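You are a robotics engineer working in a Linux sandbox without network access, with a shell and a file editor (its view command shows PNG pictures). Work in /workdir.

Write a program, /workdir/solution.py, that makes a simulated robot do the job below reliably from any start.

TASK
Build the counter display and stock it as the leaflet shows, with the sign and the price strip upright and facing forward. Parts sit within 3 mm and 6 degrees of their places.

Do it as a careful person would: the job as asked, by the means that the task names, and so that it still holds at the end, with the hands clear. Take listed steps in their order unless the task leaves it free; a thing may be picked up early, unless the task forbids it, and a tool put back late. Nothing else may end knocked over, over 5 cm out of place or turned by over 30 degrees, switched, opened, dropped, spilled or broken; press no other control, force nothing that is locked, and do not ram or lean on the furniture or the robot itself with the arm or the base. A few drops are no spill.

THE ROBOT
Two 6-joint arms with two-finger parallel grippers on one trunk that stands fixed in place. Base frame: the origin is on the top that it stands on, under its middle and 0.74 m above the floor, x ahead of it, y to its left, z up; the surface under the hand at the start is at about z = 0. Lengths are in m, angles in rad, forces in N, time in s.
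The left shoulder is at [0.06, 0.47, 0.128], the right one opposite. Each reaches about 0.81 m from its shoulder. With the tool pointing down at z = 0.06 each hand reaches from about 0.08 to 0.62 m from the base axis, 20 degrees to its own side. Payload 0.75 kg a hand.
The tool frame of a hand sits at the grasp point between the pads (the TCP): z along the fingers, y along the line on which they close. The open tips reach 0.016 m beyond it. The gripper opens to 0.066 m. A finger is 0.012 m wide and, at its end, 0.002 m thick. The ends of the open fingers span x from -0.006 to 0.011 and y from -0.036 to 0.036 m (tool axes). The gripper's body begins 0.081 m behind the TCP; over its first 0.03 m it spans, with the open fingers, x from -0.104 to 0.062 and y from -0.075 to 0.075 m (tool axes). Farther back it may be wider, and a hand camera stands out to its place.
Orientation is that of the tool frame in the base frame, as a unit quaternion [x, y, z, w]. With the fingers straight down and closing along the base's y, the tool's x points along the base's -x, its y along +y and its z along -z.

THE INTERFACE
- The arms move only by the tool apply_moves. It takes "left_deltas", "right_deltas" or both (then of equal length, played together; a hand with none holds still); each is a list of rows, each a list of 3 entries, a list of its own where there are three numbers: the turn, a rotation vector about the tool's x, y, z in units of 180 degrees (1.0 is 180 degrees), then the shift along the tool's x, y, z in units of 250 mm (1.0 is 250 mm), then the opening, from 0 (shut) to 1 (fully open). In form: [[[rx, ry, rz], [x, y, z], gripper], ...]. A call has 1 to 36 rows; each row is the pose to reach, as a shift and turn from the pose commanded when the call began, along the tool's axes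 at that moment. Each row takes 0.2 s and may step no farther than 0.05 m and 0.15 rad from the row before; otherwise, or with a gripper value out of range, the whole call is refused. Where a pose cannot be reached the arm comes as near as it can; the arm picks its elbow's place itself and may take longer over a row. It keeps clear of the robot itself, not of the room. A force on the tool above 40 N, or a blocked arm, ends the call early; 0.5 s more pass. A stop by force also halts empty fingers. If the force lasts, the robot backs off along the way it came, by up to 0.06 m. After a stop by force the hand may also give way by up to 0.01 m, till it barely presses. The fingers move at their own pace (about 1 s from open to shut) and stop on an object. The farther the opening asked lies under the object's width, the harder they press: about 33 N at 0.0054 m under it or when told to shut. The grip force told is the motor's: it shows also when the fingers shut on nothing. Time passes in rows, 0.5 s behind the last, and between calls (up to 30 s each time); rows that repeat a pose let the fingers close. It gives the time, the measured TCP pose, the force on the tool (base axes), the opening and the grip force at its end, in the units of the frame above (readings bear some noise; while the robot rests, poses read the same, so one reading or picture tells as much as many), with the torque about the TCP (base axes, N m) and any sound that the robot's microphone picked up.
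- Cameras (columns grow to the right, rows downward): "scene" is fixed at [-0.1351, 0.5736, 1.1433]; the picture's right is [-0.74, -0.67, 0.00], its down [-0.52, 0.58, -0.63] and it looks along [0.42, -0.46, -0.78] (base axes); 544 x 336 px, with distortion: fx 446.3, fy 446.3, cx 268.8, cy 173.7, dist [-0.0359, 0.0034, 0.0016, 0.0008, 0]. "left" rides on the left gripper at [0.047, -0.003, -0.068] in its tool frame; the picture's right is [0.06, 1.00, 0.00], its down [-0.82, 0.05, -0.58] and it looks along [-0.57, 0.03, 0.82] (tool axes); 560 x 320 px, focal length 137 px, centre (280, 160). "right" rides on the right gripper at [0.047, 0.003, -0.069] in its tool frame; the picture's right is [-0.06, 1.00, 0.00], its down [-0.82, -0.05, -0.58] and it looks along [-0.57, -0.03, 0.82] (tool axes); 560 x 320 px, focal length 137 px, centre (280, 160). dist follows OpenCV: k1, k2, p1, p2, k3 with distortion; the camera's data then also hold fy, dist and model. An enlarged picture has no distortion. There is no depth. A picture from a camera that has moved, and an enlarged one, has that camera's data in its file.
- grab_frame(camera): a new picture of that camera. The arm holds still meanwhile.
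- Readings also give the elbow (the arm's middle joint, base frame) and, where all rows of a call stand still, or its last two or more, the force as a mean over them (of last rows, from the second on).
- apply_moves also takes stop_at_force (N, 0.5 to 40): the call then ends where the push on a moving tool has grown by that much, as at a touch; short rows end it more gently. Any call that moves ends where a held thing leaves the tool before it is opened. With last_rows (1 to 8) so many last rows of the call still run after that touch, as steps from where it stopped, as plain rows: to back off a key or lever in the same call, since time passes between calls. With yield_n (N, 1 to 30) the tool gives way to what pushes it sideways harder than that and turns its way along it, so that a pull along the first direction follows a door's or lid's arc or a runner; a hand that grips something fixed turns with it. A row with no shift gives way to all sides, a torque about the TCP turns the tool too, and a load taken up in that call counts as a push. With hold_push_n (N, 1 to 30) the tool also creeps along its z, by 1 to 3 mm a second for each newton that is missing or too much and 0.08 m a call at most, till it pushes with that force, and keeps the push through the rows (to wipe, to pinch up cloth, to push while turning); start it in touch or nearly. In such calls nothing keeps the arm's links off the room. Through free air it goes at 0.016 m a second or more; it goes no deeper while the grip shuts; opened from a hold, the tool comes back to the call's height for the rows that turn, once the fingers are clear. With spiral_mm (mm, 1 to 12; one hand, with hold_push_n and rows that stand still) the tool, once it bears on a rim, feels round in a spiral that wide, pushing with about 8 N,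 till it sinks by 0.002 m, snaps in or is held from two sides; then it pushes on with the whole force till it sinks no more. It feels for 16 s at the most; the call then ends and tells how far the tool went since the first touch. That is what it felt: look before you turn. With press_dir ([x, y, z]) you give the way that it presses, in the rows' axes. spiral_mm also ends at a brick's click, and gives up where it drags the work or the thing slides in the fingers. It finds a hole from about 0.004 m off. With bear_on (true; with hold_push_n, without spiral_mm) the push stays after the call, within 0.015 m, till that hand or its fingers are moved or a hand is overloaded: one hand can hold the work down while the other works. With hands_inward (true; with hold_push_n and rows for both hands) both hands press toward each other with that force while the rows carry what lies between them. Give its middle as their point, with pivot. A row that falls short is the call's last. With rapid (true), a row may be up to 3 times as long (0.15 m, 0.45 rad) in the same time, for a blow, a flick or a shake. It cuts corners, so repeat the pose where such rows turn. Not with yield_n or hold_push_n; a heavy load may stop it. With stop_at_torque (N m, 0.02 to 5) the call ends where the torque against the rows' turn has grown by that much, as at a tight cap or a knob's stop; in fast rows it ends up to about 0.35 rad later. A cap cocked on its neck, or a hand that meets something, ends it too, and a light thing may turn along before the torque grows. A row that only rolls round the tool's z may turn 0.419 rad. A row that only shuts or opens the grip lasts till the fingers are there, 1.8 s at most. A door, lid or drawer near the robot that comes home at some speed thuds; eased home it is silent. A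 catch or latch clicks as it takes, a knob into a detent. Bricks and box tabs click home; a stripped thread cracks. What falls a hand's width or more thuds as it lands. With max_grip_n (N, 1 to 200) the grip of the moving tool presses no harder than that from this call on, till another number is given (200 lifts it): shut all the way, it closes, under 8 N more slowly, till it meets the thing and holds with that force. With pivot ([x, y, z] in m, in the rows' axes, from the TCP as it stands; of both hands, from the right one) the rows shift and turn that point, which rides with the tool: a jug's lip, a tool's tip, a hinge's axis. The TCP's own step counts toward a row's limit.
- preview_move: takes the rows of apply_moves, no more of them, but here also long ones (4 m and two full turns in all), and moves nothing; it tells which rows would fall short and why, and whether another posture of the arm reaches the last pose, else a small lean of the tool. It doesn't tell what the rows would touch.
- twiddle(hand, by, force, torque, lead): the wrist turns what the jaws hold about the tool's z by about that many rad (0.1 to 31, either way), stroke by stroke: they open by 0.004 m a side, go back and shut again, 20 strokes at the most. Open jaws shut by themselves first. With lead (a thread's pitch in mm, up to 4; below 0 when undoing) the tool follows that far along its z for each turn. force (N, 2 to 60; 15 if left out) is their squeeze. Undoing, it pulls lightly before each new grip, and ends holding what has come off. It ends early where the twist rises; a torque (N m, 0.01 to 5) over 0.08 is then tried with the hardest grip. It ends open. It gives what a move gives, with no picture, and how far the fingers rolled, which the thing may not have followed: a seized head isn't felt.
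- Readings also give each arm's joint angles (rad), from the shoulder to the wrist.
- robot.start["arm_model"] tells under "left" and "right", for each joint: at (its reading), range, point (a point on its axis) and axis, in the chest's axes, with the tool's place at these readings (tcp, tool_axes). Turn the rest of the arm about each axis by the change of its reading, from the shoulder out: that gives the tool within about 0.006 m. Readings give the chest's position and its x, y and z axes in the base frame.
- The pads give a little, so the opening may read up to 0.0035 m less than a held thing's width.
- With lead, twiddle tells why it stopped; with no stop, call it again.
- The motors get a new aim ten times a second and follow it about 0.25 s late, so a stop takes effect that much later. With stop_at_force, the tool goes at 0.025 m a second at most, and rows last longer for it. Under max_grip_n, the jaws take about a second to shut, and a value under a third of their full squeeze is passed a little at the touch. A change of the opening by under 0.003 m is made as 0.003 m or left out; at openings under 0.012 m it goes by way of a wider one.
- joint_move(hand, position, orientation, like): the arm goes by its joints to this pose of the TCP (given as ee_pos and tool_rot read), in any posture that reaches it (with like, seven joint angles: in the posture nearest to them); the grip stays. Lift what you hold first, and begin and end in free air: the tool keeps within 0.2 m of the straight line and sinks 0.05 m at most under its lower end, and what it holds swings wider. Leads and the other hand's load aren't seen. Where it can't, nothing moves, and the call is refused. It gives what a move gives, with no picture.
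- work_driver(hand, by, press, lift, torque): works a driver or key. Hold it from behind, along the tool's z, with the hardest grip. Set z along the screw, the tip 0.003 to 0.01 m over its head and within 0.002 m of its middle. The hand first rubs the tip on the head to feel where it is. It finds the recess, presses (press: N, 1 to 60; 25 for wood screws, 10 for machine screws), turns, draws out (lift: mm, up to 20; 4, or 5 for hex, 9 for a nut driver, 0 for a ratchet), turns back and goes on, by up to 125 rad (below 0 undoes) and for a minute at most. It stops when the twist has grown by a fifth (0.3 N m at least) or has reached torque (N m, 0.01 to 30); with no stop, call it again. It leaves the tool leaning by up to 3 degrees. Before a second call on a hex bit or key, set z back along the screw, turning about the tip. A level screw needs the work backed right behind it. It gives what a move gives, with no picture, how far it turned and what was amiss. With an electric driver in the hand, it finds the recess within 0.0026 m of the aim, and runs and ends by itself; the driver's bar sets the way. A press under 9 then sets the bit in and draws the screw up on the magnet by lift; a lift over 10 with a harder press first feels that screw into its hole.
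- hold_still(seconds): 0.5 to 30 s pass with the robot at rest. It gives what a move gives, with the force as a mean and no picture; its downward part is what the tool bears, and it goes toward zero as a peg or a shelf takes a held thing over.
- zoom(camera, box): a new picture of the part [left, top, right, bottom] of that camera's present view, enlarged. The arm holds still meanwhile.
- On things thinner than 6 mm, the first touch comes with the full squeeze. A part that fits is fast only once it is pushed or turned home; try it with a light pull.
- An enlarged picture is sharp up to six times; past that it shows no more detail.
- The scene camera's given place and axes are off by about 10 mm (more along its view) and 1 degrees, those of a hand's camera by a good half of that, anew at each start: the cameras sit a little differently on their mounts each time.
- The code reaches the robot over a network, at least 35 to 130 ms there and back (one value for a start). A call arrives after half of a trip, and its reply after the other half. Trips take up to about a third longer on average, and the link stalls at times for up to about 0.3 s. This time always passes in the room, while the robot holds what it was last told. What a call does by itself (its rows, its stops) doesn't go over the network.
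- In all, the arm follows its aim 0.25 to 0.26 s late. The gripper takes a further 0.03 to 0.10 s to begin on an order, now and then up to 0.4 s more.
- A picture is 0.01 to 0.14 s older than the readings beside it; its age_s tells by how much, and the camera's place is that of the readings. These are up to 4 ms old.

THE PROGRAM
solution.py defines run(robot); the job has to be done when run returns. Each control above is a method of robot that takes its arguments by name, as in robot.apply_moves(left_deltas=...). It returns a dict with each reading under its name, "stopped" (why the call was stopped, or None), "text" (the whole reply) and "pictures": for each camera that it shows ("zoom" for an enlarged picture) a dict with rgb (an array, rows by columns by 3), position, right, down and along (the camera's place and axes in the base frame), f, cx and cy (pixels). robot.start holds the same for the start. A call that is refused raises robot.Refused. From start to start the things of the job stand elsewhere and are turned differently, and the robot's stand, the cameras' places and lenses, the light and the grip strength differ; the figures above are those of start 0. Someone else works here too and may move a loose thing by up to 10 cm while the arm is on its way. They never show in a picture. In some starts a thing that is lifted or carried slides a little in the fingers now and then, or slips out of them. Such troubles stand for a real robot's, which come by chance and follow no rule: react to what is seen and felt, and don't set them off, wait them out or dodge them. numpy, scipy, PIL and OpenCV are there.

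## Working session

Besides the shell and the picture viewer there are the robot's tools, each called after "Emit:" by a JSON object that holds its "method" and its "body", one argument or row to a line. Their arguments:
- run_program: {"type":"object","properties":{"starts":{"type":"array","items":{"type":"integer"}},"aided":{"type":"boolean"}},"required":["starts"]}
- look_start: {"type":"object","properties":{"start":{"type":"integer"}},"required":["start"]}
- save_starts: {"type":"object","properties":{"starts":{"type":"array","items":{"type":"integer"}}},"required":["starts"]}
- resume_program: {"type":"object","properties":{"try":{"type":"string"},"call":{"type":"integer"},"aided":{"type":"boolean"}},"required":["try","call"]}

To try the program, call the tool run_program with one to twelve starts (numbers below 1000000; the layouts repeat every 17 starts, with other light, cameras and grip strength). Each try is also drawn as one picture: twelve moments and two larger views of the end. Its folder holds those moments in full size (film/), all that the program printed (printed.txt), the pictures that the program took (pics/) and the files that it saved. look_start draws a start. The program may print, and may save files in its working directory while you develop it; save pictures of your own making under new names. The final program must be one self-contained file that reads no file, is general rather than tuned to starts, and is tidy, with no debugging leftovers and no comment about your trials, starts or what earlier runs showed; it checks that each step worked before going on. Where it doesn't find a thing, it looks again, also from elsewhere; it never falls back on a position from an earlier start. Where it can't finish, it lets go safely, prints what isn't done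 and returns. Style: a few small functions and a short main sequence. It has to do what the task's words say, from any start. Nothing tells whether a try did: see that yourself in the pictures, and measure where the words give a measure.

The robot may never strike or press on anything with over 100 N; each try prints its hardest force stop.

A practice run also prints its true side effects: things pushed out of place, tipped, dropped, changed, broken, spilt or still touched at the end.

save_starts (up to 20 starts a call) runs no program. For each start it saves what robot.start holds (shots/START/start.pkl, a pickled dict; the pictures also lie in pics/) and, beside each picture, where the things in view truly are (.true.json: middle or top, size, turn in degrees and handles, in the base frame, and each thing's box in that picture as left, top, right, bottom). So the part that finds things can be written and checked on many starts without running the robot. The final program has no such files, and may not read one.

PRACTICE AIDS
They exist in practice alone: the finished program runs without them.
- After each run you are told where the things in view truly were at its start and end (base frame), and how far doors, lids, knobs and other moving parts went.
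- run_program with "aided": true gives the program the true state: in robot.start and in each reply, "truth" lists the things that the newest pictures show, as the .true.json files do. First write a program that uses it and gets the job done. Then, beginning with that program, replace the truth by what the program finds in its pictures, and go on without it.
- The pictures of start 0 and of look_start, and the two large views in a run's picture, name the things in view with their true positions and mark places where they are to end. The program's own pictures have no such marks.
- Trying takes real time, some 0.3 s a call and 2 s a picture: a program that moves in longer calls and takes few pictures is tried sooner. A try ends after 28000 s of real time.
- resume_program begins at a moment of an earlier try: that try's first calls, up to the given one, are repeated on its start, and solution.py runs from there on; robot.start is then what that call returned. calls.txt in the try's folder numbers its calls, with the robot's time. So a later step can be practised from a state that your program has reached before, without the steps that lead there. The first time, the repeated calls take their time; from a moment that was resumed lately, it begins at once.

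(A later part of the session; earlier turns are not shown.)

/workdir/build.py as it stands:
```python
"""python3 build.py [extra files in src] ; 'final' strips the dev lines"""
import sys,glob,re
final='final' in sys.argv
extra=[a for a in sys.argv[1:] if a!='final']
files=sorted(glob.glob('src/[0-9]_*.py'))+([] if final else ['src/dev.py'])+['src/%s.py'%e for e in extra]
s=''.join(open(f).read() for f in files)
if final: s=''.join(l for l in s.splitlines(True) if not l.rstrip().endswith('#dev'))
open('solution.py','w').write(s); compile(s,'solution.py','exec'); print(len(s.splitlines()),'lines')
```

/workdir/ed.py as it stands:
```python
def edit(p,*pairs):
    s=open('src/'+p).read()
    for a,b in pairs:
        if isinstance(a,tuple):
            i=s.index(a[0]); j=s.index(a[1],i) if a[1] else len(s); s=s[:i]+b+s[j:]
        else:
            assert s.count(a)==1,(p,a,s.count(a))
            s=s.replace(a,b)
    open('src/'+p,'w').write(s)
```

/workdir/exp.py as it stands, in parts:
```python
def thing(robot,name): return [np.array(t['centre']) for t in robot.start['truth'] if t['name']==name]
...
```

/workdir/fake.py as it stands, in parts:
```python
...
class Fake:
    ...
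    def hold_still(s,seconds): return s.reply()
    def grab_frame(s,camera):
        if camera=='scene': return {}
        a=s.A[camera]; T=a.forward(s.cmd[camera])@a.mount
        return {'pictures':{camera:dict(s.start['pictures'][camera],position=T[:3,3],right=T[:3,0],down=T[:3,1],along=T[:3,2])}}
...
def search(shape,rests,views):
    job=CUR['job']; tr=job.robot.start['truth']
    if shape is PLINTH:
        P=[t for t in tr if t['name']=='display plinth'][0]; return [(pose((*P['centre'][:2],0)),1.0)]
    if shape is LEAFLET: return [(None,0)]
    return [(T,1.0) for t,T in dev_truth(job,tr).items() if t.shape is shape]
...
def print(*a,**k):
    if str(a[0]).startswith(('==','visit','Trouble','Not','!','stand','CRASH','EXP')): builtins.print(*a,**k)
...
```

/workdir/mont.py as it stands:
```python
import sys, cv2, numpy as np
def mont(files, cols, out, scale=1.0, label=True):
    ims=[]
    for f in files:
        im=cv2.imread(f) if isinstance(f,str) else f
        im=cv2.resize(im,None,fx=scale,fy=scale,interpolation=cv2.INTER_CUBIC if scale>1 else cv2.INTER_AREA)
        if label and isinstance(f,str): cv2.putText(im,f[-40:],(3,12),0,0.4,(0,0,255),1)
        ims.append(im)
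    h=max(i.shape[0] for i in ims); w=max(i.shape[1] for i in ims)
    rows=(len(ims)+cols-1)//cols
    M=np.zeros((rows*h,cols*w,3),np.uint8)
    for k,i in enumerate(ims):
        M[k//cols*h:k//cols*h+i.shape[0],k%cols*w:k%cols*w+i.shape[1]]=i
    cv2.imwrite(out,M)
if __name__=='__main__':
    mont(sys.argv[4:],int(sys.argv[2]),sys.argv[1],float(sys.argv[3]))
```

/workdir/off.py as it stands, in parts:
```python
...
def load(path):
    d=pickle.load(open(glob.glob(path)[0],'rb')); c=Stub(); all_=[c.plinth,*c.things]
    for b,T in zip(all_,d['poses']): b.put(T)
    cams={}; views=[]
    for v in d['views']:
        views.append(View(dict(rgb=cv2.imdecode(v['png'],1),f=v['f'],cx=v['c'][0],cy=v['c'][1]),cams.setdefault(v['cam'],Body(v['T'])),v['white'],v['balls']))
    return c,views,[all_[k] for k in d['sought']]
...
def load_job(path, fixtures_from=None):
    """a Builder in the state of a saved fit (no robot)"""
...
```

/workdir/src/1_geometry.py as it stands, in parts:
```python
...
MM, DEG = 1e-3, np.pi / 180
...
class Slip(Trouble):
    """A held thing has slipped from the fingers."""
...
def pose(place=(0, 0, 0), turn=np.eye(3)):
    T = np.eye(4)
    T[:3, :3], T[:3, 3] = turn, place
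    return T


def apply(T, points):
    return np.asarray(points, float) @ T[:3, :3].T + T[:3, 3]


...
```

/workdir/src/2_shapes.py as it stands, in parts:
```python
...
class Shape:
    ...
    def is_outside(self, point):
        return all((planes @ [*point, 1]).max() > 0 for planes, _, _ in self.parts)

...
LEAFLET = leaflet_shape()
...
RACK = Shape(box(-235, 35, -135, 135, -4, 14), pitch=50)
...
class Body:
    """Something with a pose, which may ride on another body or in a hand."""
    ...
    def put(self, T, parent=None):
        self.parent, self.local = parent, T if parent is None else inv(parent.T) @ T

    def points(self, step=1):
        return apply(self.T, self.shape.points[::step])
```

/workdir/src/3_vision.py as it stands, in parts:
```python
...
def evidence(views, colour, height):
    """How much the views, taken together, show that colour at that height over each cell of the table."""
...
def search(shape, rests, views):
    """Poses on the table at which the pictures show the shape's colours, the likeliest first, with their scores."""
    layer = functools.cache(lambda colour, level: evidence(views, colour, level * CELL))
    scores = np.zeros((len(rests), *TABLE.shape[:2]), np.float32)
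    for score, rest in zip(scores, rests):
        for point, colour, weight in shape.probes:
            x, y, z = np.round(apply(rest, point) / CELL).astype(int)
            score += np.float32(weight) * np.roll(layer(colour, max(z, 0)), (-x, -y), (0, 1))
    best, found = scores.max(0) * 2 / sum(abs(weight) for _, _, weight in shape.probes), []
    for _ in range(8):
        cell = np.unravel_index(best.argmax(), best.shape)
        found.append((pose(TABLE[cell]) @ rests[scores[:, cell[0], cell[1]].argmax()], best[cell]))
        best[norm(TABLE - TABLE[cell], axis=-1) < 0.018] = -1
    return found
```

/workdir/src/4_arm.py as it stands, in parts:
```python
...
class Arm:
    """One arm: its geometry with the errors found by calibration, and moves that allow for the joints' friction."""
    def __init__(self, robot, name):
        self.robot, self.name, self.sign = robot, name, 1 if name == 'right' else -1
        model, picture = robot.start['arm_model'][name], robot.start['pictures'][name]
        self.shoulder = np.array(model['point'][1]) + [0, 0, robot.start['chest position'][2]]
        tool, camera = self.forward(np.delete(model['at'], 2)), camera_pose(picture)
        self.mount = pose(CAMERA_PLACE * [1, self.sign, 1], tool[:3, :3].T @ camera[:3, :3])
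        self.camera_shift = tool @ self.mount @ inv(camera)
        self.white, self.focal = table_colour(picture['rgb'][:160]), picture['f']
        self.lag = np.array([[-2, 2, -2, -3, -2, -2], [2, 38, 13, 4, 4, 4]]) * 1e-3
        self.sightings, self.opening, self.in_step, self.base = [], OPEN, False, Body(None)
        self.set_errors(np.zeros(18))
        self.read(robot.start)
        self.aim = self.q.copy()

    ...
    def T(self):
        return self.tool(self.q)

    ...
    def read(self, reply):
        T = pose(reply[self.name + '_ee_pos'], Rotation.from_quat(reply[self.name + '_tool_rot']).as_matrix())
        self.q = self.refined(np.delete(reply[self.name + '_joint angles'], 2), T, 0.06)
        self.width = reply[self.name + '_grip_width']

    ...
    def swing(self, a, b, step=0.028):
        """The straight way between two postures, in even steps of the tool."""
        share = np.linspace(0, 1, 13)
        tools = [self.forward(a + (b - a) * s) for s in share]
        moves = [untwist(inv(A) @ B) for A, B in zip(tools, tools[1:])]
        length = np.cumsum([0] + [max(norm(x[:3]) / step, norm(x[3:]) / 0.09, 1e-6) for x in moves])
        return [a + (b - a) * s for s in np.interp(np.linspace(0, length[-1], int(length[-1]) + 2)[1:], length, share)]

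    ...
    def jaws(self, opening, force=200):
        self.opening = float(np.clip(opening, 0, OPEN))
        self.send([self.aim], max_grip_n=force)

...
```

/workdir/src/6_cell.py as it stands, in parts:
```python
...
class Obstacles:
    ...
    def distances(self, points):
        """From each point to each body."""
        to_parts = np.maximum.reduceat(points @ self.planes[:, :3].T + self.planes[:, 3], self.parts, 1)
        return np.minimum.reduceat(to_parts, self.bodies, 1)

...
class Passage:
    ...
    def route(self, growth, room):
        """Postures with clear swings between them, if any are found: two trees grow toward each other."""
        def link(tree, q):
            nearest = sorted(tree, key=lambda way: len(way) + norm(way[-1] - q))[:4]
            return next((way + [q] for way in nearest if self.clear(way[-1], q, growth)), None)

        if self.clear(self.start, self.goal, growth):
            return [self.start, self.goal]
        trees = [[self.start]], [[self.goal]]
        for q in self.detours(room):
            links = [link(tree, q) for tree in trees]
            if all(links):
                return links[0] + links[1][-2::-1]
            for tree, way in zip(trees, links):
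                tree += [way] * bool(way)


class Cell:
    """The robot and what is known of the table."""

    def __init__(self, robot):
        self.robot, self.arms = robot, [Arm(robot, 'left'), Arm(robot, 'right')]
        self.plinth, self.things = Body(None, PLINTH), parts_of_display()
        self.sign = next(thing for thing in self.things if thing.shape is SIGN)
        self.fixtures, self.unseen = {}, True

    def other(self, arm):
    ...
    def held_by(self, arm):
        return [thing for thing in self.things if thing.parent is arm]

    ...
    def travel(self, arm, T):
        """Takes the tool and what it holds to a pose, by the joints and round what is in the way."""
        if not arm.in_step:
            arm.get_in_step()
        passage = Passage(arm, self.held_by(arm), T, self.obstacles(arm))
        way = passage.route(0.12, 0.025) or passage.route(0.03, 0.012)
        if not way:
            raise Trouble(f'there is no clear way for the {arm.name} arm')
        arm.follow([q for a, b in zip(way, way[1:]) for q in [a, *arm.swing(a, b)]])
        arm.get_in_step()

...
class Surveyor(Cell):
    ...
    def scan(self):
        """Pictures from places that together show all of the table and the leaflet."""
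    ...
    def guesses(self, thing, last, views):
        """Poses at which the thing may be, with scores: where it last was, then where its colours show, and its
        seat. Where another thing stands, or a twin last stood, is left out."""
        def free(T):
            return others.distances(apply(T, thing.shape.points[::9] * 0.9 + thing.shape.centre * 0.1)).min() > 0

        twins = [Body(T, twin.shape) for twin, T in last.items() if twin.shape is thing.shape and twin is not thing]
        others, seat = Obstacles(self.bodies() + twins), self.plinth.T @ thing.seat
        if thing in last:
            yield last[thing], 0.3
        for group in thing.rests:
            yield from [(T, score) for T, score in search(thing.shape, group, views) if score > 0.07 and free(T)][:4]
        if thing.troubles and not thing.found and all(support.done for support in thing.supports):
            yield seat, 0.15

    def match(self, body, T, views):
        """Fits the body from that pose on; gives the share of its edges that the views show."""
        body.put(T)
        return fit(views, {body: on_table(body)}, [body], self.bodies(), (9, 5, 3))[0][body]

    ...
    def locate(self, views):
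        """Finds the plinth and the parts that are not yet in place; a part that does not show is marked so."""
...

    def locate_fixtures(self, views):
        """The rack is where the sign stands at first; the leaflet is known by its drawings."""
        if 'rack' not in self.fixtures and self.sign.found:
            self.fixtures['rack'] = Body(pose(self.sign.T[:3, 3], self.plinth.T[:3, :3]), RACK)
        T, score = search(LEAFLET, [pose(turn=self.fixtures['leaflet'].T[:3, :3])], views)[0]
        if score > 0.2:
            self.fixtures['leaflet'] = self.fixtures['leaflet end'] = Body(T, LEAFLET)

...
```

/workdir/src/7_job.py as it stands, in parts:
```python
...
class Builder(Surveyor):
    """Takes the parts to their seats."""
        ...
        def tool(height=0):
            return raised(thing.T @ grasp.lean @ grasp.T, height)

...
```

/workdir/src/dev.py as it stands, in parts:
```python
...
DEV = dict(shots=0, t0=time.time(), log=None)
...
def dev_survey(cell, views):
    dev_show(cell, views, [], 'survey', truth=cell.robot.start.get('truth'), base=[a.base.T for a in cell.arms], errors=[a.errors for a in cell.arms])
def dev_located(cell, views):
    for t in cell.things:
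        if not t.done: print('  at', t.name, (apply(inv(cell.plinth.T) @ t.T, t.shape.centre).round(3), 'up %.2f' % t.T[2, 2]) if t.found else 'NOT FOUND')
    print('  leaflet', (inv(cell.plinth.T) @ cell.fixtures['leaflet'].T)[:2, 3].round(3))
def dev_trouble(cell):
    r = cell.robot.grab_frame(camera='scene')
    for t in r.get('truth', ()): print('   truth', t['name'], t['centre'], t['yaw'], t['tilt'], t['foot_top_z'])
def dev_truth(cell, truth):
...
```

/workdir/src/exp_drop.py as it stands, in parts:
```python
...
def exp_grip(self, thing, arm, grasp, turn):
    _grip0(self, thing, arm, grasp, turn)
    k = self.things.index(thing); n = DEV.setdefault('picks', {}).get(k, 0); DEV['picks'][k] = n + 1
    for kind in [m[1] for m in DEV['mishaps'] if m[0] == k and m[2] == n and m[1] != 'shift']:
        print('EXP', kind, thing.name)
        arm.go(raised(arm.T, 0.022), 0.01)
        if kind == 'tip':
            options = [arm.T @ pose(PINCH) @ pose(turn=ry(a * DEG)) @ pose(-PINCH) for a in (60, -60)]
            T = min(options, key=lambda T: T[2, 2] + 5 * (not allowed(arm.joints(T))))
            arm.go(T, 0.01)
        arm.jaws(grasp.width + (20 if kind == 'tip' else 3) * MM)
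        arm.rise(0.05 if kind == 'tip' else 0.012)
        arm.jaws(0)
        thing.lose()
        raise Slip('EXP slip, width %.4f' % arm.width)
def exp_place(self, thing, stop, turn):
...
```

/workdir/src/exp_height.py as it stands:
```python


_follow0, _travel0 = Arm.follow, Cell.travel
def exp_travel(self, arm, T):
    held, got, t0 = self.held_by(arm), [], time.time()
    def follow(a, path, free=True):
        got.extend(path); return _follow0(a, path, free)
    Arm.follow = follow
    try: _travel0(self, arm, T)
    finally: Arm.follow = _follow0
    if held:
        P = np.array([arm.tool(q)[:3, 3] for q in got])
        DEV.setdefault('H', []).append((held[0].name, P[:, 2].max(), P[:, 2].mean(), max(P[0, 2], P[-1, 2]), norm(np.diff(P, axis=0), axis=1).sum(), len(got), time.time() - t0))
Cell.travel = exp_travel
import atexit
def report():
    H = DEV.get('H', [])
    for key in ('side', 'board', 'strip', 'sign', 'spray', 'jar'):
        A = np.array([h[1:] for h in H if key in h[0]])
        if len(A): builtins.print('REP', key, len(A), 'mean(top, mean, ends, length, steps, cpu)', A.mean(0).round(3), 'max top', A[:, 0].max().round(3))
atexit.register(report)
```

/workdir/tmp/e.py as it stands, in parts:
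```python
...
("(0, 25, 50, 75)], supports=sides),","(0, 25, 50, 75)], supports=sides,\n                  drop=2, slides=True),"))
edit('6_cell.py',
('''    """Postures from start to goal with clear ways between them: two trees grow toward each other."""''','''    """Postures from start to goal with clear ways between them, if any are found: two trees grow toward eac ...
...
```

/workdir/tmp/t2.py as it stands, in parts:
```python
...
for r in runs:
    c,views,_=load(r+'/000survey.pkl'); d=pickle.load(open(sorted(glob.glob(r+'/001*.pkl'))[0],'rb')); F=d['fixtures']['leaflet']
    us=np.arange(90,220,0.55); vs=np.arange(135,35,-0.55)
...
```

```bash
cd /workdir; pkill -f fake.py; for f in runs/02[458]_*/log.txt; do echo -n "$(grep -m1 '  leaflet' $f | cut -c15-) "; done; echo
for f in runs/02[58]_*/log.txt; do grep -m1 'seek white' $f | cut -c14-40; done | tr '\n' ';'
python3 - <<'EOF'
exec(open('ed.py').read())
edit('6_cell.py',
("""            for tree, way in zip(trees, links):
                tree += [way] * bool(way)
""","""            for tree, way in zip(trees, links):
                tree += [way] * bool(way)

    def height(self, way):
        \"\"\"How high the tool goes on that way, on the mean and at the most, added up.\"\"\"
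        heights = [self.arm.tool(q)[2, 3] for a, b in zip(way, way[1:]) for q in self.arm.swing(a, b)]
        return np.mean(heights) + max(heights)

    def best_route(self, growth, room):
        \"\"\"A load is carried by the lowest of a few routes.\"\"\"
        ways = (self.route(growth, room) for _ in range(6 if len(self.load) else 1))
        return min(itertools.takewhile(bool, ways), key=self.height, default=None)
"""),
("way = passage.route(0.12, 0.025) or passage.route(0.03, 0.012)","way = passage.best_route(0.12, 0.025) or passage.best_route(0.03, 0.012)"))
EOF
python3 build.py exp_height
(OMP_NUM_THREADS=1 timeout 570 python3 -u fake.py 3 9 > tmp/fa.txt 2>&1 &) ; OMP_NUM_THREADS=1 timeout 560 python3 -u fake.py 12 15 > tmp/fb.txt 2>&1; sleep 20; grep -E 'START|Trouble|Not|calls|REP' tmp/fa.txt tmp/fb.txt
```

```text
 [ 0.173 -0.281]  [ 0.176 -0.328]  [ 0.184 -0.299]  [ 0.184 -0.308]  [ 0.168 -0.305]  [ 0.176 -0.328]  [ 0.18  -0.324]  [ 0.172 -0.3  ]  [ 0.181 -0.327]  [ 0.17  -0.275]  [ 0.172 -0.3  ]  [ 0.13 -0.36]  [ 0.171 -0.3  ]  [ 0.167 -0.293]  [ 0.184 -0.295]  [ 0.181 -0.286]  [ 0.179 -0.304]  [ 0.168 -0.305]  [ 0.168 -0.352]  [ 0.134 -0.361]  [ 0.177 -0.328]  [ 0.18  -0.324]  [ 0.181 -0.327]  [ 0.172 -0.303]  [ 0.18  -0.328]  [ 0.145 -0.288]  [ 0.17  -0.271]  [ 0.179 -0.322]  [ 0.18  -0.324]  [ 0.172 -0.3  ]  [ 0.167 -0.292]  [ 0.185 -0.299]  [ 0.181 -0.29 ]  [ 0.18  -0.304]  [ 0.168 -0.305]  [ 0.164 -0.351] 
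white board 0.42 0.54 [ 0.2;white board 0.37 0.62 [ 0.1;white board 0.24 0.31 [ 0.2;white board 0.35 0.55 [ 0.2;white board 0.42 0.7 [ 0.26;white board 0.35 0.46 [ 0.0;white board 0.3 0.57 [ 0.24;white board 0.38 0.59 [ 0.2;white board 0.44 0.72 [ 0.2;white board 0.34 0.67 [ 0.1;white board 0.27 0.62 [ 0.1;white board 0.31 0.6 [ 0.12;white board 0.21 0.11 [ 0.5;white board 0.27 0.47 [ 0.1;white board 0.29 0.51 [ 0.1;white board 0.46 0.67 [ 0.2;white board 0.31 0.53 [ 0.2;white board 0.25 0.37 [ 0.2;white board 0.38 0.67 [ 0.2;white board 0.33 0.48 [ 0.2;white board 0.51 0.68 [ 0.2;white board 0.36 0.68 [ 0.2;white board 0.31 0.29 [ 0.0;white board 0.32 0.58 [ 0.2;1676 lines
tmp/fa.txt:START 3
tmp/fa.txt:calls 315 rows 3471 cpu 204
tmp/fa.txt:START 9
tmp/fb.txt:START 12
tmp/fb.txt:calls 324 rows 3719 cpu 134
tmp/fb.txt:START 15
tmp/fb.txt:Trouble: there is no clear way for the left arm
tmp/fb.txt:calls 340 rows 4033 cpu 161
tmp/fb.txt:REP side 6 mean(top, mean, ends, length, steps, cpu) [ 0.135  0.125  0.112  0.215 16.667  0.45 ] max top 0.186
tmp/fb.txt:REP board 4 mean(top, mean, ends, length, steps, cpu) [ 0.17   0.142  0.121  0.394 25.25   2.649] max top 0.206
tmp/fb.txt:REP strip 2 mean(top, mean, ends, length, steps, cpu) [ 0.164  0.133  0.089  0.371 18.     1.87 ] max top 0.174
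tmp/fb.txt:REP sign 2 mean(top, mean, ends, length, steps, cpu) [ 0.271  0.222  0.257  0.335 15.     0.57 ] max top 0.274
tmp/fb.txt:REP spray 10 mean(top, mean, ends, length, steps, cpu) [ 0.198  0.152  0.139  0.393 56.5    5.734] max top 0.302
tmp/fb.txt:REP jar 8 mean(top, mean, ends, length, steps, cpu) [ 0.211  0.165  0.114  0.528 38.875  7.197] max top 0.266
```

```bash
cd /workdir; pkill -f fake.py; cp old/src_9/6_cell.py src/6_cell.py; rm src/exp_height.py; grep -h 'seek white' runs/028_start112/log.txt | head -8; echo; grep -h 'seek white' runs/028_start117/log.txt | sed -n 1,14p; ls runs/028_start117/*survey*; ls -d runs/024_* | tail -1; python3 build.py
python3 - <<'EOF'
exec(open('off.py').read())
for r in sorted(glob.glob('runs/02[458]_*')):
    c,views,_=load(r+'/000survey.pkl')
    f=search(LEAFLET,[pose(turn=c.plinth.T[:3,:3])],views)
    print(r[5:], round(float(f[0][1]),2), (inv(c.plinth.T)@f[0][0])[:2,3].round(3), end=' | ')
EOF
```

```text
 190    seek white board 0.21 0.11 [ 0.524 -0.42   0.   ]
 190    seek white board 0.19 0.15 [ 0.052 -0.276  0.   ]
 191    seek white board 0.19 0.1 [ 0.616 -0.512  0.   ]
 191    seek white board 0.19 0.13 [ 0.524 -0.324  0.   ]

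 202    seek white board 0.25 0.37 [ 0.22  -0.304  0.   ]
 202    seek white board 0.2 0.15 [ 0.22  -0.332  0.   ]
 202    seek white board 0.19 0.12 [ 0.216 -0.352  0.   ]
 202    seek white board 0.18 0.12 [ 0.22  -0.284  0.   ]
 641    seek white board 0.3 0.02 [ 0.223 -0.306  0.001]
 641    seek white board 0.15 0.13 [ 0.512 -0.276  0.   ]
 641    seek white board 0.15 0.13 [ 0.512 -0.236  0.   ]
 641    seek white board 0.13 0.12 [ 0.512 -0.296  0.   ]
 642    seek white board 0.13 0.12 [ 0.512 -0.352  0.   ]
 642    seek white board 0.15 0.06 [ 0.283 -0.025  0.043]
 824    seek white board 0.3 0.13 [ 0.511 -0.28   0.   ]
 825    seek white board 0.19 0.13 [ 0.512 -0.236  0.   ]
 825    seek white board 0.17 0.11 [ 0.512 -0.312  0.   ]
 825    seek white board 0.16 0.1 [ 0.512 -0.412  0.   ]
runs/028_start117/000survey.pkl
runs/028_start117/030survey.pkl
runs/028_start117/031survey.pkl
runs/028_start117/032survey.pkl
runs/028_start117/033survey.pkl
runs/028_start117/034survey.pkl
runs/028_start117/035survey.pkl
runs/028_start117/045survey.pkl
runs/028_start117/046survey.pkl
runs/024_start89
1645 lines
024_start1 0.32 [ 0.177 -0.29 ] | 024_start57 0.41 [ 0.176 -0.332] | 024_start68 0.5 [ 0.184 -0.295] | 024_start70 0.35 [ 0.18  -0.304] | 024_start71 0.42 [ 0.168 -0.305] | 024_start74 0.44 [ 0.176 -0.332] | 024_start75 0.38 [ 0.18  -0.324] | 024_start77 0.44 [ 0.172 -0.3  ] | 024_start8 0.5 [ 0.181 -0.327] | 024_start80 0.63 [ 0.17  -0.271] | 024_start83 0.37 [ 0.172 -0.3  ] | 024_start89 0.16 [ 0.164 -0.348] | 025_start100 0.44 [ 0.172 -0.3  ] | 025_start101 0.36 [ 0.168 -0.292] | 025_start102 0.5 [ 0.184 -0.295] | 025_start103 0.41 [ 0.181 -0.286] | 025_start104 0.56 [ 0.18  -0.308] | 025_start105 0.55 [ 0.168 -0.305] | 025_start106 0.45 [ 0.168 -0.352] | 025_start107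 0.58 [ 0.135 -0.361] | 025_start108 0.48 [ 0.176 -0.328] | 025_start109 0.57 [ 0.18  -0.324] | 025_start110 0.54 [ 0.181 -0.327] | 025_start111 0.58 [ 0.172 -0.303] | 028_start112 0.39 [ 0.18  -0.324] | 028_start113 0.57 [ 0.145 -0.288] | 028_start114 0.59 [ 0.17  -0.271] | 028_start115 0.53 [ 0.184 -0.318] | 028_start116 0.53 [ 0.18  -0.324] | 028_start117 0.39 [ 0.172 -0.3  ] | 028_start118 0.45 [ 0.168 -0.292] | 028_start119 0.47 [ 0.184 -0.295] | 028_start120 0.37 [ 0.181 -0.29 ] | 028_start121 0.58 [ 0.18  -0.304] | 028_start122 0.42 [ 0.168 -0.305] | 028_start123 0.44 [ 0.164 -0.352] | 
```

```bash
cd /workdir; grep -E 'white|==' runs/028_start112/log.txt | head -30 | cut -c1-140; python3 - <<'EOF'
exec(open('off.py').read())
c,views,_=load('runs/028_start112/000survey.pkl')
w=c.things[2]
E=evidence(views,'white',0.012)
ims=[]
for g in w.rests:
    for T,s in search(w.shape,g,views): print(T[:3,3].round(3), round(np.degrees(np.arctan2(T[1,0],T[0,0]))), round(float(s),2))
cv2.imwrite('tmp/e.png',cv2.resize((np.clip(E,0,1)*255).astype(np.uint8)[::-1,::-1],None,fx=3,fy=3))
rows=[np.hstack([v.rgb[...,::-1] for v in views[k:k+2]]) for k in (0,2,4)]
cv2.imwrite('tmp/v.jpg',np.vstack(rows))
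EOF
```

```text
 190    seek white board 0.21 0.11 [ 0.524 -0.42   0.   ]
 190    seek white board 0.19 0.15 [ 0.052 -0.276  0.   ]
 191    seek white board 0.19 0.1 [ 0.616 -0.512  0.   ]
 191    seek white board 0.19 0.13 [ 0.524 -0.324  0.   ]
 290   at white board (array([-0.247, -0.265,  0.006]), 'up 1.00')
 293 == purple jar right 0.16 direct 0.16 tilt -20 [ 0.  0. 25.] None
 298 == teal jar right 0.29 direct 0.29 tilt -30 [ 0.  0. 25.] None
 303 == orange jar right 0.31 direct 0.31 tilt -30 [ 0.  0. 25.] None
 308 == red jar right 0.33 direct 0.33 tilt -20 [ 0.  0. 25.] None
 313 == spray right 0.33 direct 0.33 tilt -30 [ 0.  0. 28.] None
 328 == spray right 1.45 direct 2.1 tilt -20 [ 0.  0. 28.] [ 0.138 -0.186  0.   ]
 384 == spray right 0.33 direct 0.33 tilt -30 [ 0.  0. 28.] None
 387 == spray left 0.16 direct 0.16 tilt -30 [ 0.  0. 28.] None
 392 == right side left 1.92 direct inf tilt -15 [ 8.  0. 60.] [0.323 0.093 0.006]
 443 == right side right 0.84 direct 0.84 tilt -35 [ 8.  0. 60.] None
 506 == left side left 0.0 direct 0.0 tilt 0 [ 8.  0. 60.] None
 568 == white board right 2.57 direct 2.57 tilt 25 [ 0.  0. 13.] None
 595   held 0 [2.3 -0.8 3.4 | -0.7 -0.6 1.0] white board 0.09 
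 595   held 1 [-2.8 -0.9 -2.8 | -1.7 18.4 -0.6] white board 0.10 
 595   held 2 [3.9 -0.3 1.7 | -0.1 -23.9 -0.2] white board 0.13 
 596   held 3 [-2.9 -0.9 -2.8 | -1.7 18.6 -0.7] white board 0.11 
 596   held 4 [3.6 -0.6 2.3 | 0.6 -28.5 0.2] white board 0.12 
 596   held 5 [-7.5 0.0 0.5 | -0.5 22.5 -0.1] white board 0.05 
 596   held 6 [4.4 -0.5 1.7 | 0.3 -31.2 -0.1] white board 0.14 
 596   held 7 [-0.2 -1.2 -0.5 | -7.1 1.7 -0.1] white board 0.71 
 611   held 0 [0.6 0.9 -0.6 | 1.6 -2.4 -2.8] white board 0.23 
 611   held 1 [-3.0 -0.5 2.4 | 1.0 10.5 0.1] white board 0.14 
 611   held 2 [0.6 0.9 -0.7 | 1.5 -2.3 -2.8] white board 0.21 
 611   held 3 [-1.9 0.3 1.5 | 0.8 11.4 0.5] white board 0.14 
 611   held 4 [0.8 0.9 -1.0 | 1.4 -2.4 -2.9] white board 0.19 
[ 0.524 -0.42   0.   ] 0 0.21
[ 0.052 -0.276  0.   ] 39 0.19
[ 0.616 -0.512  0.   ] 96 0.19
[ 0.524 -0.324  0.   ] 0 0.19
[ 0.524 -0.448  0.   ] 0 0.18
[ 0.524 -0.292  0.   ] 0 0.18
[-0.036  0.224  0.   ] 0 0.18
[ 0.524 -0.368  0.   ] 0 0.18
```

View /workdir/tmp/e.png

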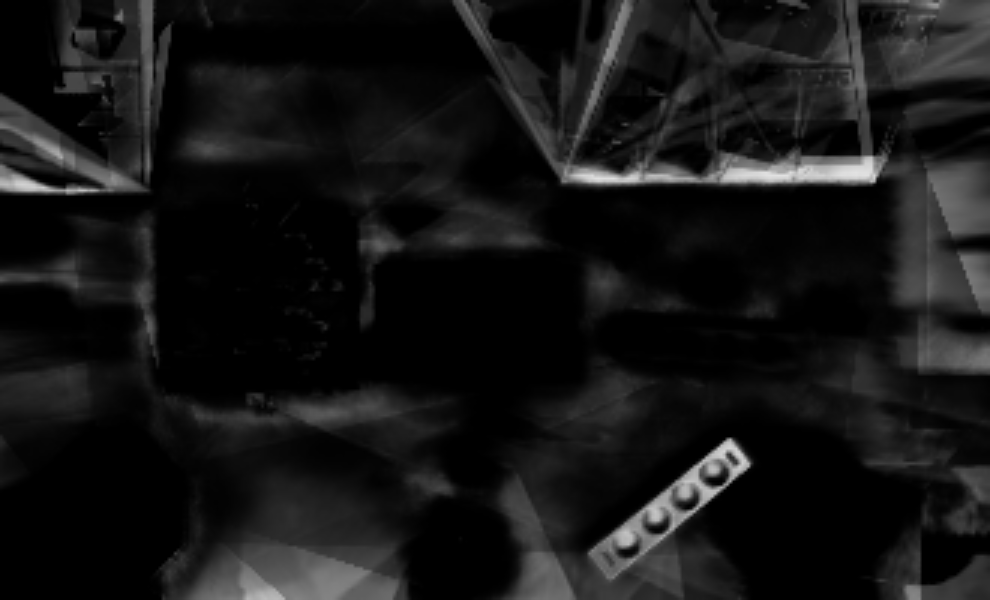

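View /workdir/tmp/v.jpg

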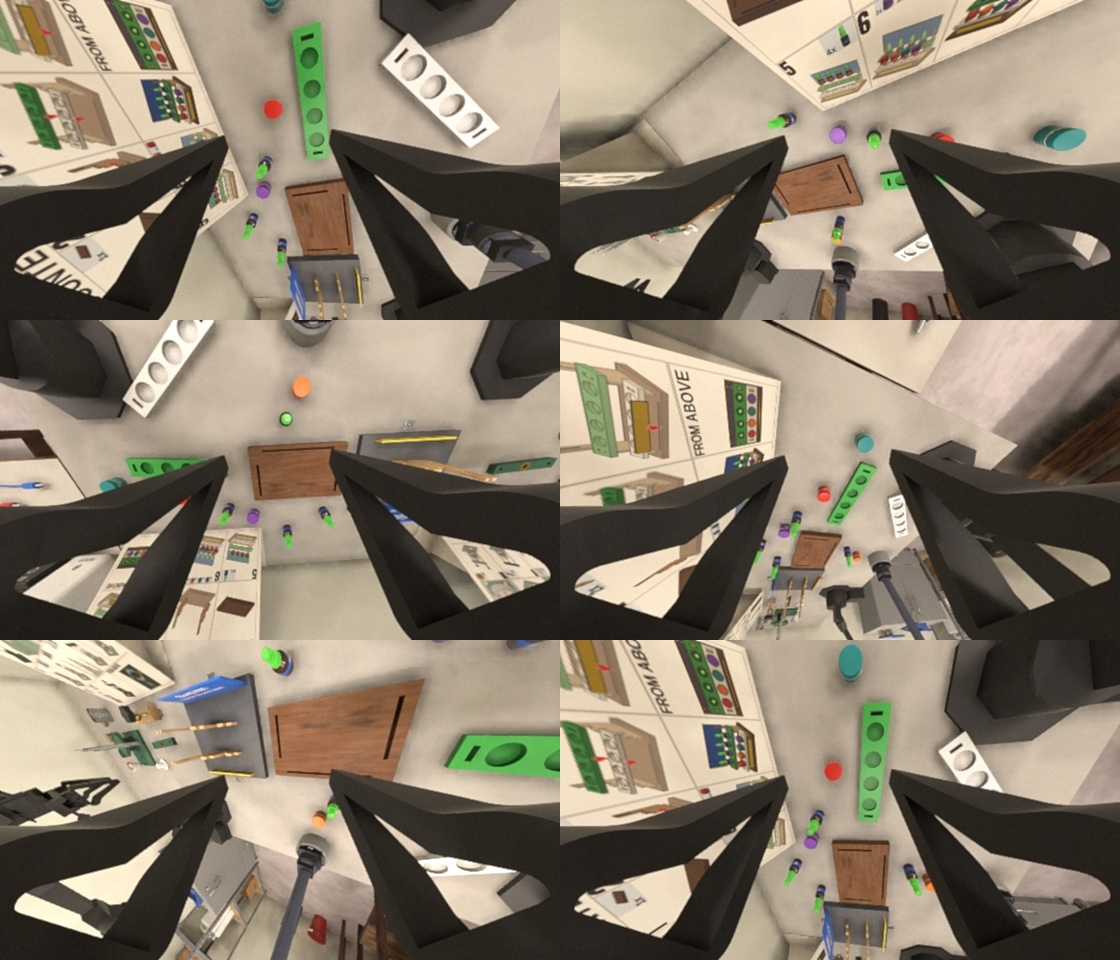

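```bash
cd /workdir; cat > tmp/t4.py <<'EOF'
exec(open('off.py').read())
import sys
for r in sorted(glob.glob('runs/02[58]_*'))[int(sys.argv[1])::2]:
    job=load_job(r+'/000survey.pkl'); _,views,_=load(r+'/000survey.pkl')
    nxt=sorted(glob.glob(r+'/001*.pkl'))[0]; d=pickle.load(open(nxt,'rb'))
    job.plinth.put(d['poses'][0]); true=d['poses'][3]
    for t in job.things: t.put(None)
    w=job.things[2]; out=[]
    for T,s in search(w.shape,w.rests[0],views):
        sh=job.match(w,T,views); e=(inv(true)@T)[:2,3]/MM; e2=(inv(true)@w.T)[:2,3]/MM
        if norm(e)<130 and abs(e[0])<15:
            out.append('T %.2f*%.2f (%d,%d)->(%d,%d)'%(s,sh,*e,*e2))
        else: out.append('%s %.2f*%.2f'%('L' if T[0,3]>0.44 and T[1,3]<-0.05 else 'f',s,sh))
    print(r[-3:],' | '.join([o for o in out if o[0]=='T'][:2]),'||',*[o for o in out if o[0]=='L'][:1],*[o for o in out if o[0]=='f'][:1],''.join(o[0] for o in out))
EOF
(OMP_NUM_THREADS=1 python3 - 0 < tmp/t4.py > tmp/a.txt 2>&1 &); OMP_NUM_THREADS=1 python3 - 1 < tmp/t4.py > tmp/b.txt 2>&1; sleep 8; sort tmp/a.txt tmp/b.txt
```

```text
100 T 0.42*0.54 (1,2)->(0,0) | T 0.37*0.16 (0,26)->(0,21) || TTTTTTTT
101 T 0.37*0.62 (0,1)->(0,0) | T 0.24*0.20 (-1,-19)->(0,-19) || L 0.19*0.16 TTTTTTTL
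102 T 0.24*0.31 (0,1)->(0,0) | T 0.20*0.16 (0,25)->(0,21) || L 0.15*0.12 f 0.15*0.08 TTTTTLfT
103 T 0.35*0.55 (0,2)->(0,0) | T 0.23*0.17 (0,-19)->(0,-19) || TTTTTTTT
104 T 0.42*0.70 (0,-3)->(0,0) | T 0.37*0.25 (0,25)->(0,20) || TTTTTTTT
105 T 0.35*0.46 (0,-1)->(0,0) | T 0.25*0.18 (-1,-21)->(0,-19) || L 0.19*0.14 TTTLTTTL
106 T 0.30*0.57 (-1,2)->(0,0) | T 0.21*0.16 (-1,-24)->(0,-23) || L 0.17*0.16 TTTTTTLL
107 T 0.38*0.59 (1,2)->(0,0) | T 0.29*0.18 (0,-25)->(0,-19) || TTTTTTTT
108 T 0.44*0.72 (0,-1)->(0,0) | T 0.29*0.14 (1,-26)->(0,-24) || TTTTTTTT
109 T 0.34*0.67 (2,1)->(0,0) | T 0.31*0.27 (1,23)->(0,19) || TTTTTTTT
110 T 0.27*0.62 (0,-1)->(0,0) | T 0.21*0.17 (0,18)->(0,18) || L 0.21*0.19 TLTTTLTL
111 T 0.31*0.60 (-6,2)->(0,0) | T 0.24*0.17 (-5,-26)->(-3,-21) || L 0.20*0.16 TTTTLTTT
112 T 0.19*0.15 (-6,6)->(-3,0) || L 0.21*0.11 f 0.18*0.01 LTLLLLfL
113 T 0.27*0.47 (-1,1)->(0,0) | T 0.20*0.21 (0,21)->(0,19) || L 0.17*0.20 f 0.20*0.04 TTfTLTLT
114 T 0.29*0.51 (2,2)->(0,0) | T 0.23*0.19 (0,22)->(0,18) || L 0.22*0.14 TTLLLLLT
115 T 0.46*0.67 (2,4)->(2,0) | T 0.37*0.14 (2,-23)->(2,-20) || TTTTTTTT
116 T 0.31*0.53 (0,-1)->(-1,0) | T 0.21*0.19 (1,42)->(0,46) || TTTTTTTT
117 T 0.25*0.37 (1,-2)->(0,-1) | T 0.20*0.15 (0,25)->(0,21) || f 0.16*0.05 TTTTTTTf
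118 T 0.38*0.67 (-1,-2)->(0,0) | T 0.27*0.21 (0,-23)->(0,-19) || L 0.21*0.22 TTTTTLTT
119 T 0.33*0.48 (0,1)->(0,0) | T 0.27*0.13 (0,29)->(0,28) || L 0.19*0.17 TTTTTLLT
120 T 0.51*0.68 (0,0)->(0,0) | T 0.37*0.15 (-2,-22)->(0,-20) || TTTTTTTT
121 T 0.36*0.68 (2,-2)->(0,0) | T 0.27*0.17 (1,-22)->(0,-19) || L 0.20*0.19 TTTTTTTL
122 T 0.31*0.29 (-3,2)->(0,0) | T 0.24*0.21 (-1,-22)->(0,-19) || L 0.20*0.17 f 0.18*0.09 TTLLLTfL
123 T 0.32*0.58 (0,3)->(0,0) | T 0.23*0.19 (-1,-23)->(0,-20) || TTTTTTTT
```

```bash
cd /workdir; python3 - <<'EOF'
exec(open('ed.py').read())
edit('3_vision.py',("    for _ in range(8):\n        cell","    for _ in range(30):\n        cell"))
edit('6_cell.py',
("""        seat. Where another thing stands, or a twin last stood, is left out.\"\"\"
        def free(T):
            return others.distances(apply(T, thing.shape.points[::9] * 0.9 + thing.shape.centre * 0.1)).min() > 0
""","""        seat. Where the leaflet or another thing stands, or a twin last stood, is left out.\"\"\"
        def free(T):
            inner = apply(T, thing.shape.points[::9] * 0.9 + thing.shape.centre * 0.1)
            on_leaflet = apply(inv(self.fixtures['leaflet'].T) @ T, thing.shape.centre)
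            return LEAFLET.is_outside(on_leaflet) and others.distances(inner).min() > 0
"""),
(("    def locate_fixtures(self, views):",None),
'''    def locate_leaflet(self, views):
        """The leaflet is known by its drawings."""
        T, score = search(LEAFLET, [pose(turn=self.fixtures['leaflet'].T[:3, :3])], views)[0]
        if score > 0.2:
            self.fixtures['leaflet'] = self.fixtures['leaflet end'] = Body(T, LEAFLET)

    def survey(self):
        """Looks the table over and finds everything on it; the rack is where the sign stands at first."""
        views = self.scan()
        dev_survey(self, views)  #dev
        self.locate_leaflet(views)
        self.locate(views)
        if 'rack' not in self.fixtures and self.sign.found:
            self.fixtures['rack'] = Body(pose(self.sign.T[:3, 3], self.plinth.T[:3, :3]), RACK)
        dev_located(self, views)  #dev
'''))
EOF
python3 build.py; cat > tmp/t5.py <<'EOF'
exec(open('off.py').read())
import sys
def print(*a,**k): pass
runs=sorted(glob.glob('runs/02[58]_*'))+['runs/024_start89']
for r in runs[int(sys.argv[1])::2]:
    job=load_job(r+'/000survey.pkl'); _,views,_=load(r+'/000survey.pkl')
    d=pickle.load(open(sorted(glob.glob(r+'/001*.pkl'))[0],'rb')); t0=time.time()
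    job.locate_leaflet(views); job.locate(views)
    off=[norm((t.T-T)[:3,3])/MM if t.found else np.nan for t,T in zip(job.things,d['poses'][1:])]
    builtins.print(r[-3:],np.round(off).astype(int) if np.isfinite(off).all() else np.round(off),'%.0fs'%(time.time()-t0),flush=True)
EOF
(OMP_NUM_THREADS=1 python3 - 0 < tmp/t5.py > tmp/a.txt 2>&1 &); OMP_NUM_THREADS=1 timeout 550 python3 - 1 < tmp/t5.py > tmp/b.txt 2>&1; sleep 25; sort tmp/a.txt tmp/b.txt
```

```text
1648 lines
100 [0 0 0 0 0 0 0 0 0 0 0 0 0 0] 22s
101 [0 0 0 0 0 0 0 0 0 0 0 0 0 0] 20s
102 [0 0 0 0 0 0 0 0 0 0 1 0 0 0] 20s
103 [0 0 0 0 0 0 0 0 0 0 0 0 0 0] 20s
104 [1 0 0 0 0 0 0 0 0 0 0 0 0 0] 19s
105 [0 0 0 0 0 0 0 0 0 0 0 0 0 0] 19s
106 [0 0 0 0 0 0 0 0 0 0 1 0 0 0] 21s
107 [0 0 0 0 0 0 0 0 0 2 0 0 0 0] 18s
108 [0 0 0 0 0 0 0 1 0 0 0 0 0 0] 20s
109 [0 0 0 0 0 0 0 0 0 0 1 0 0 0] 19s
110 [0 0 0 0 0 0 0 0 0 0 0 1 0 0] 16s
111 [0 0 0 0 0 0 0 0 0 0 0 0 0 1] 18s
112 [0 0 0 0 0 0 0 0 1 0 0 0 0 0] 23s
113 [1 0 0 0 0 0 0 0 0 0 0 0 0 0] 21s
114 [0 0 0 0 0 0 0 0 0 0 0 0 0 0] 20s
115 [1 0 0 0 0 0 0 0 0 0 0 0 0 0] 19s
116 [0 0 0 0 0 0 0 0 0 0 0 0 0 0] 22s
117 [3 0 0 0 0 0 0 0 0 0 0 0 0 0] 23s
118 [0 0 0 0 0 0 0 1 0 0 0 0 0 0] 18s
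119 [0 0 0 0 0 0 0 0 0 0 1 0 0 0] 19s
120 [0 0 0 0 0 0 0 0 0 0 0 0 1 0] 21s
121 [2 0 0 0 0 0 0 0 0 0 0 0 0 0] 17s
122 [0 0 0 0 0 0 0 0 0 0 0 0 0 0] 20s
123 [0 0 0 0 0 0 0 0 0 0 1 0 0 0] 21s
t89 [0 0 0 0 0 0 0 0 0 0 0 0 0 1] 17s
```

```bash
cd /workdir; cat > src/exp_air.py <<'EOF'


_travel0, _follow0, _init0, _survey0 = Cell.travel, Arm.follow, Builder.__init__, Builder.survey
def exp_init(self, robot):
    _init0(self, robot)
    DEV['rng'] = np.random.default_rng(int(robot.start['pictures']['left']['rgb'].sum()))
    DEV['drops'] = [self.things[k] for k in DEV['which']]
def exp_travel(self, arm, T):
    held = self.held_by(arm)
    if not (held and held[0] in DEV['drops']): return _travel0(self, arm, T)
    thing = held[0]; DEV['drops'].remove(thing)
    def follow(a, path, free=True):
        Arm.follow = _follow0
        f = DEV['rng'].uniform(0.15, 1)
        _follow0(a, path[:int(f * len(path)) + 1], free)
        print('EXP drop', thing.name, 'at', round(f, 2), apply(thing.T, thing.shape.centre).round(3))
        a.jaws(thing.grasp.width + (8 if thing.grasp.width > 0.02 else 5) * MM)
        self.robot.hold_still(seconds=1)
        a.jaws(0)
        DEV['watch'] = thing.name
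        raise Slip('EXP slip, width %.4f' % a.width)
    Arm.follow = follow
    try: _travel0(self, arm, T)
    finally: Arm.follow = _follow0
Cell.travel, Builder.__init__ = exp_travel, exp_init
DEV['which'] = (2, 3)
Builder.make_room = lambda self, thing: None
_todo0 = Builder.to_do
Builder.to_do = lambda self: [t for t in _todo0(self) if self.things.index(t) < 4 and t.troubles < 4]
def dev_trouble(cell):
    r = cell.robot.grab_frame(camera='scene')
    cv2.imwrite('trouble%03d.png' % DEV['shots'], r['pictures']['scene']['rgb'][..., ::-1])
    for t in r.get('truth', ()):
        if 'board' in t['name']: print('   truth', t['name'], t['centre'], t['yaw'], t['tilt'], t['foot_top_z'])
_print0 = print
def print(*a, **k):
    if not (str(a[0]).startswith('Not') and 'board' not in a[0]): _print0(*a, **k)
EOF
python3 build.py exp_air
```

```text
1685 lines
```

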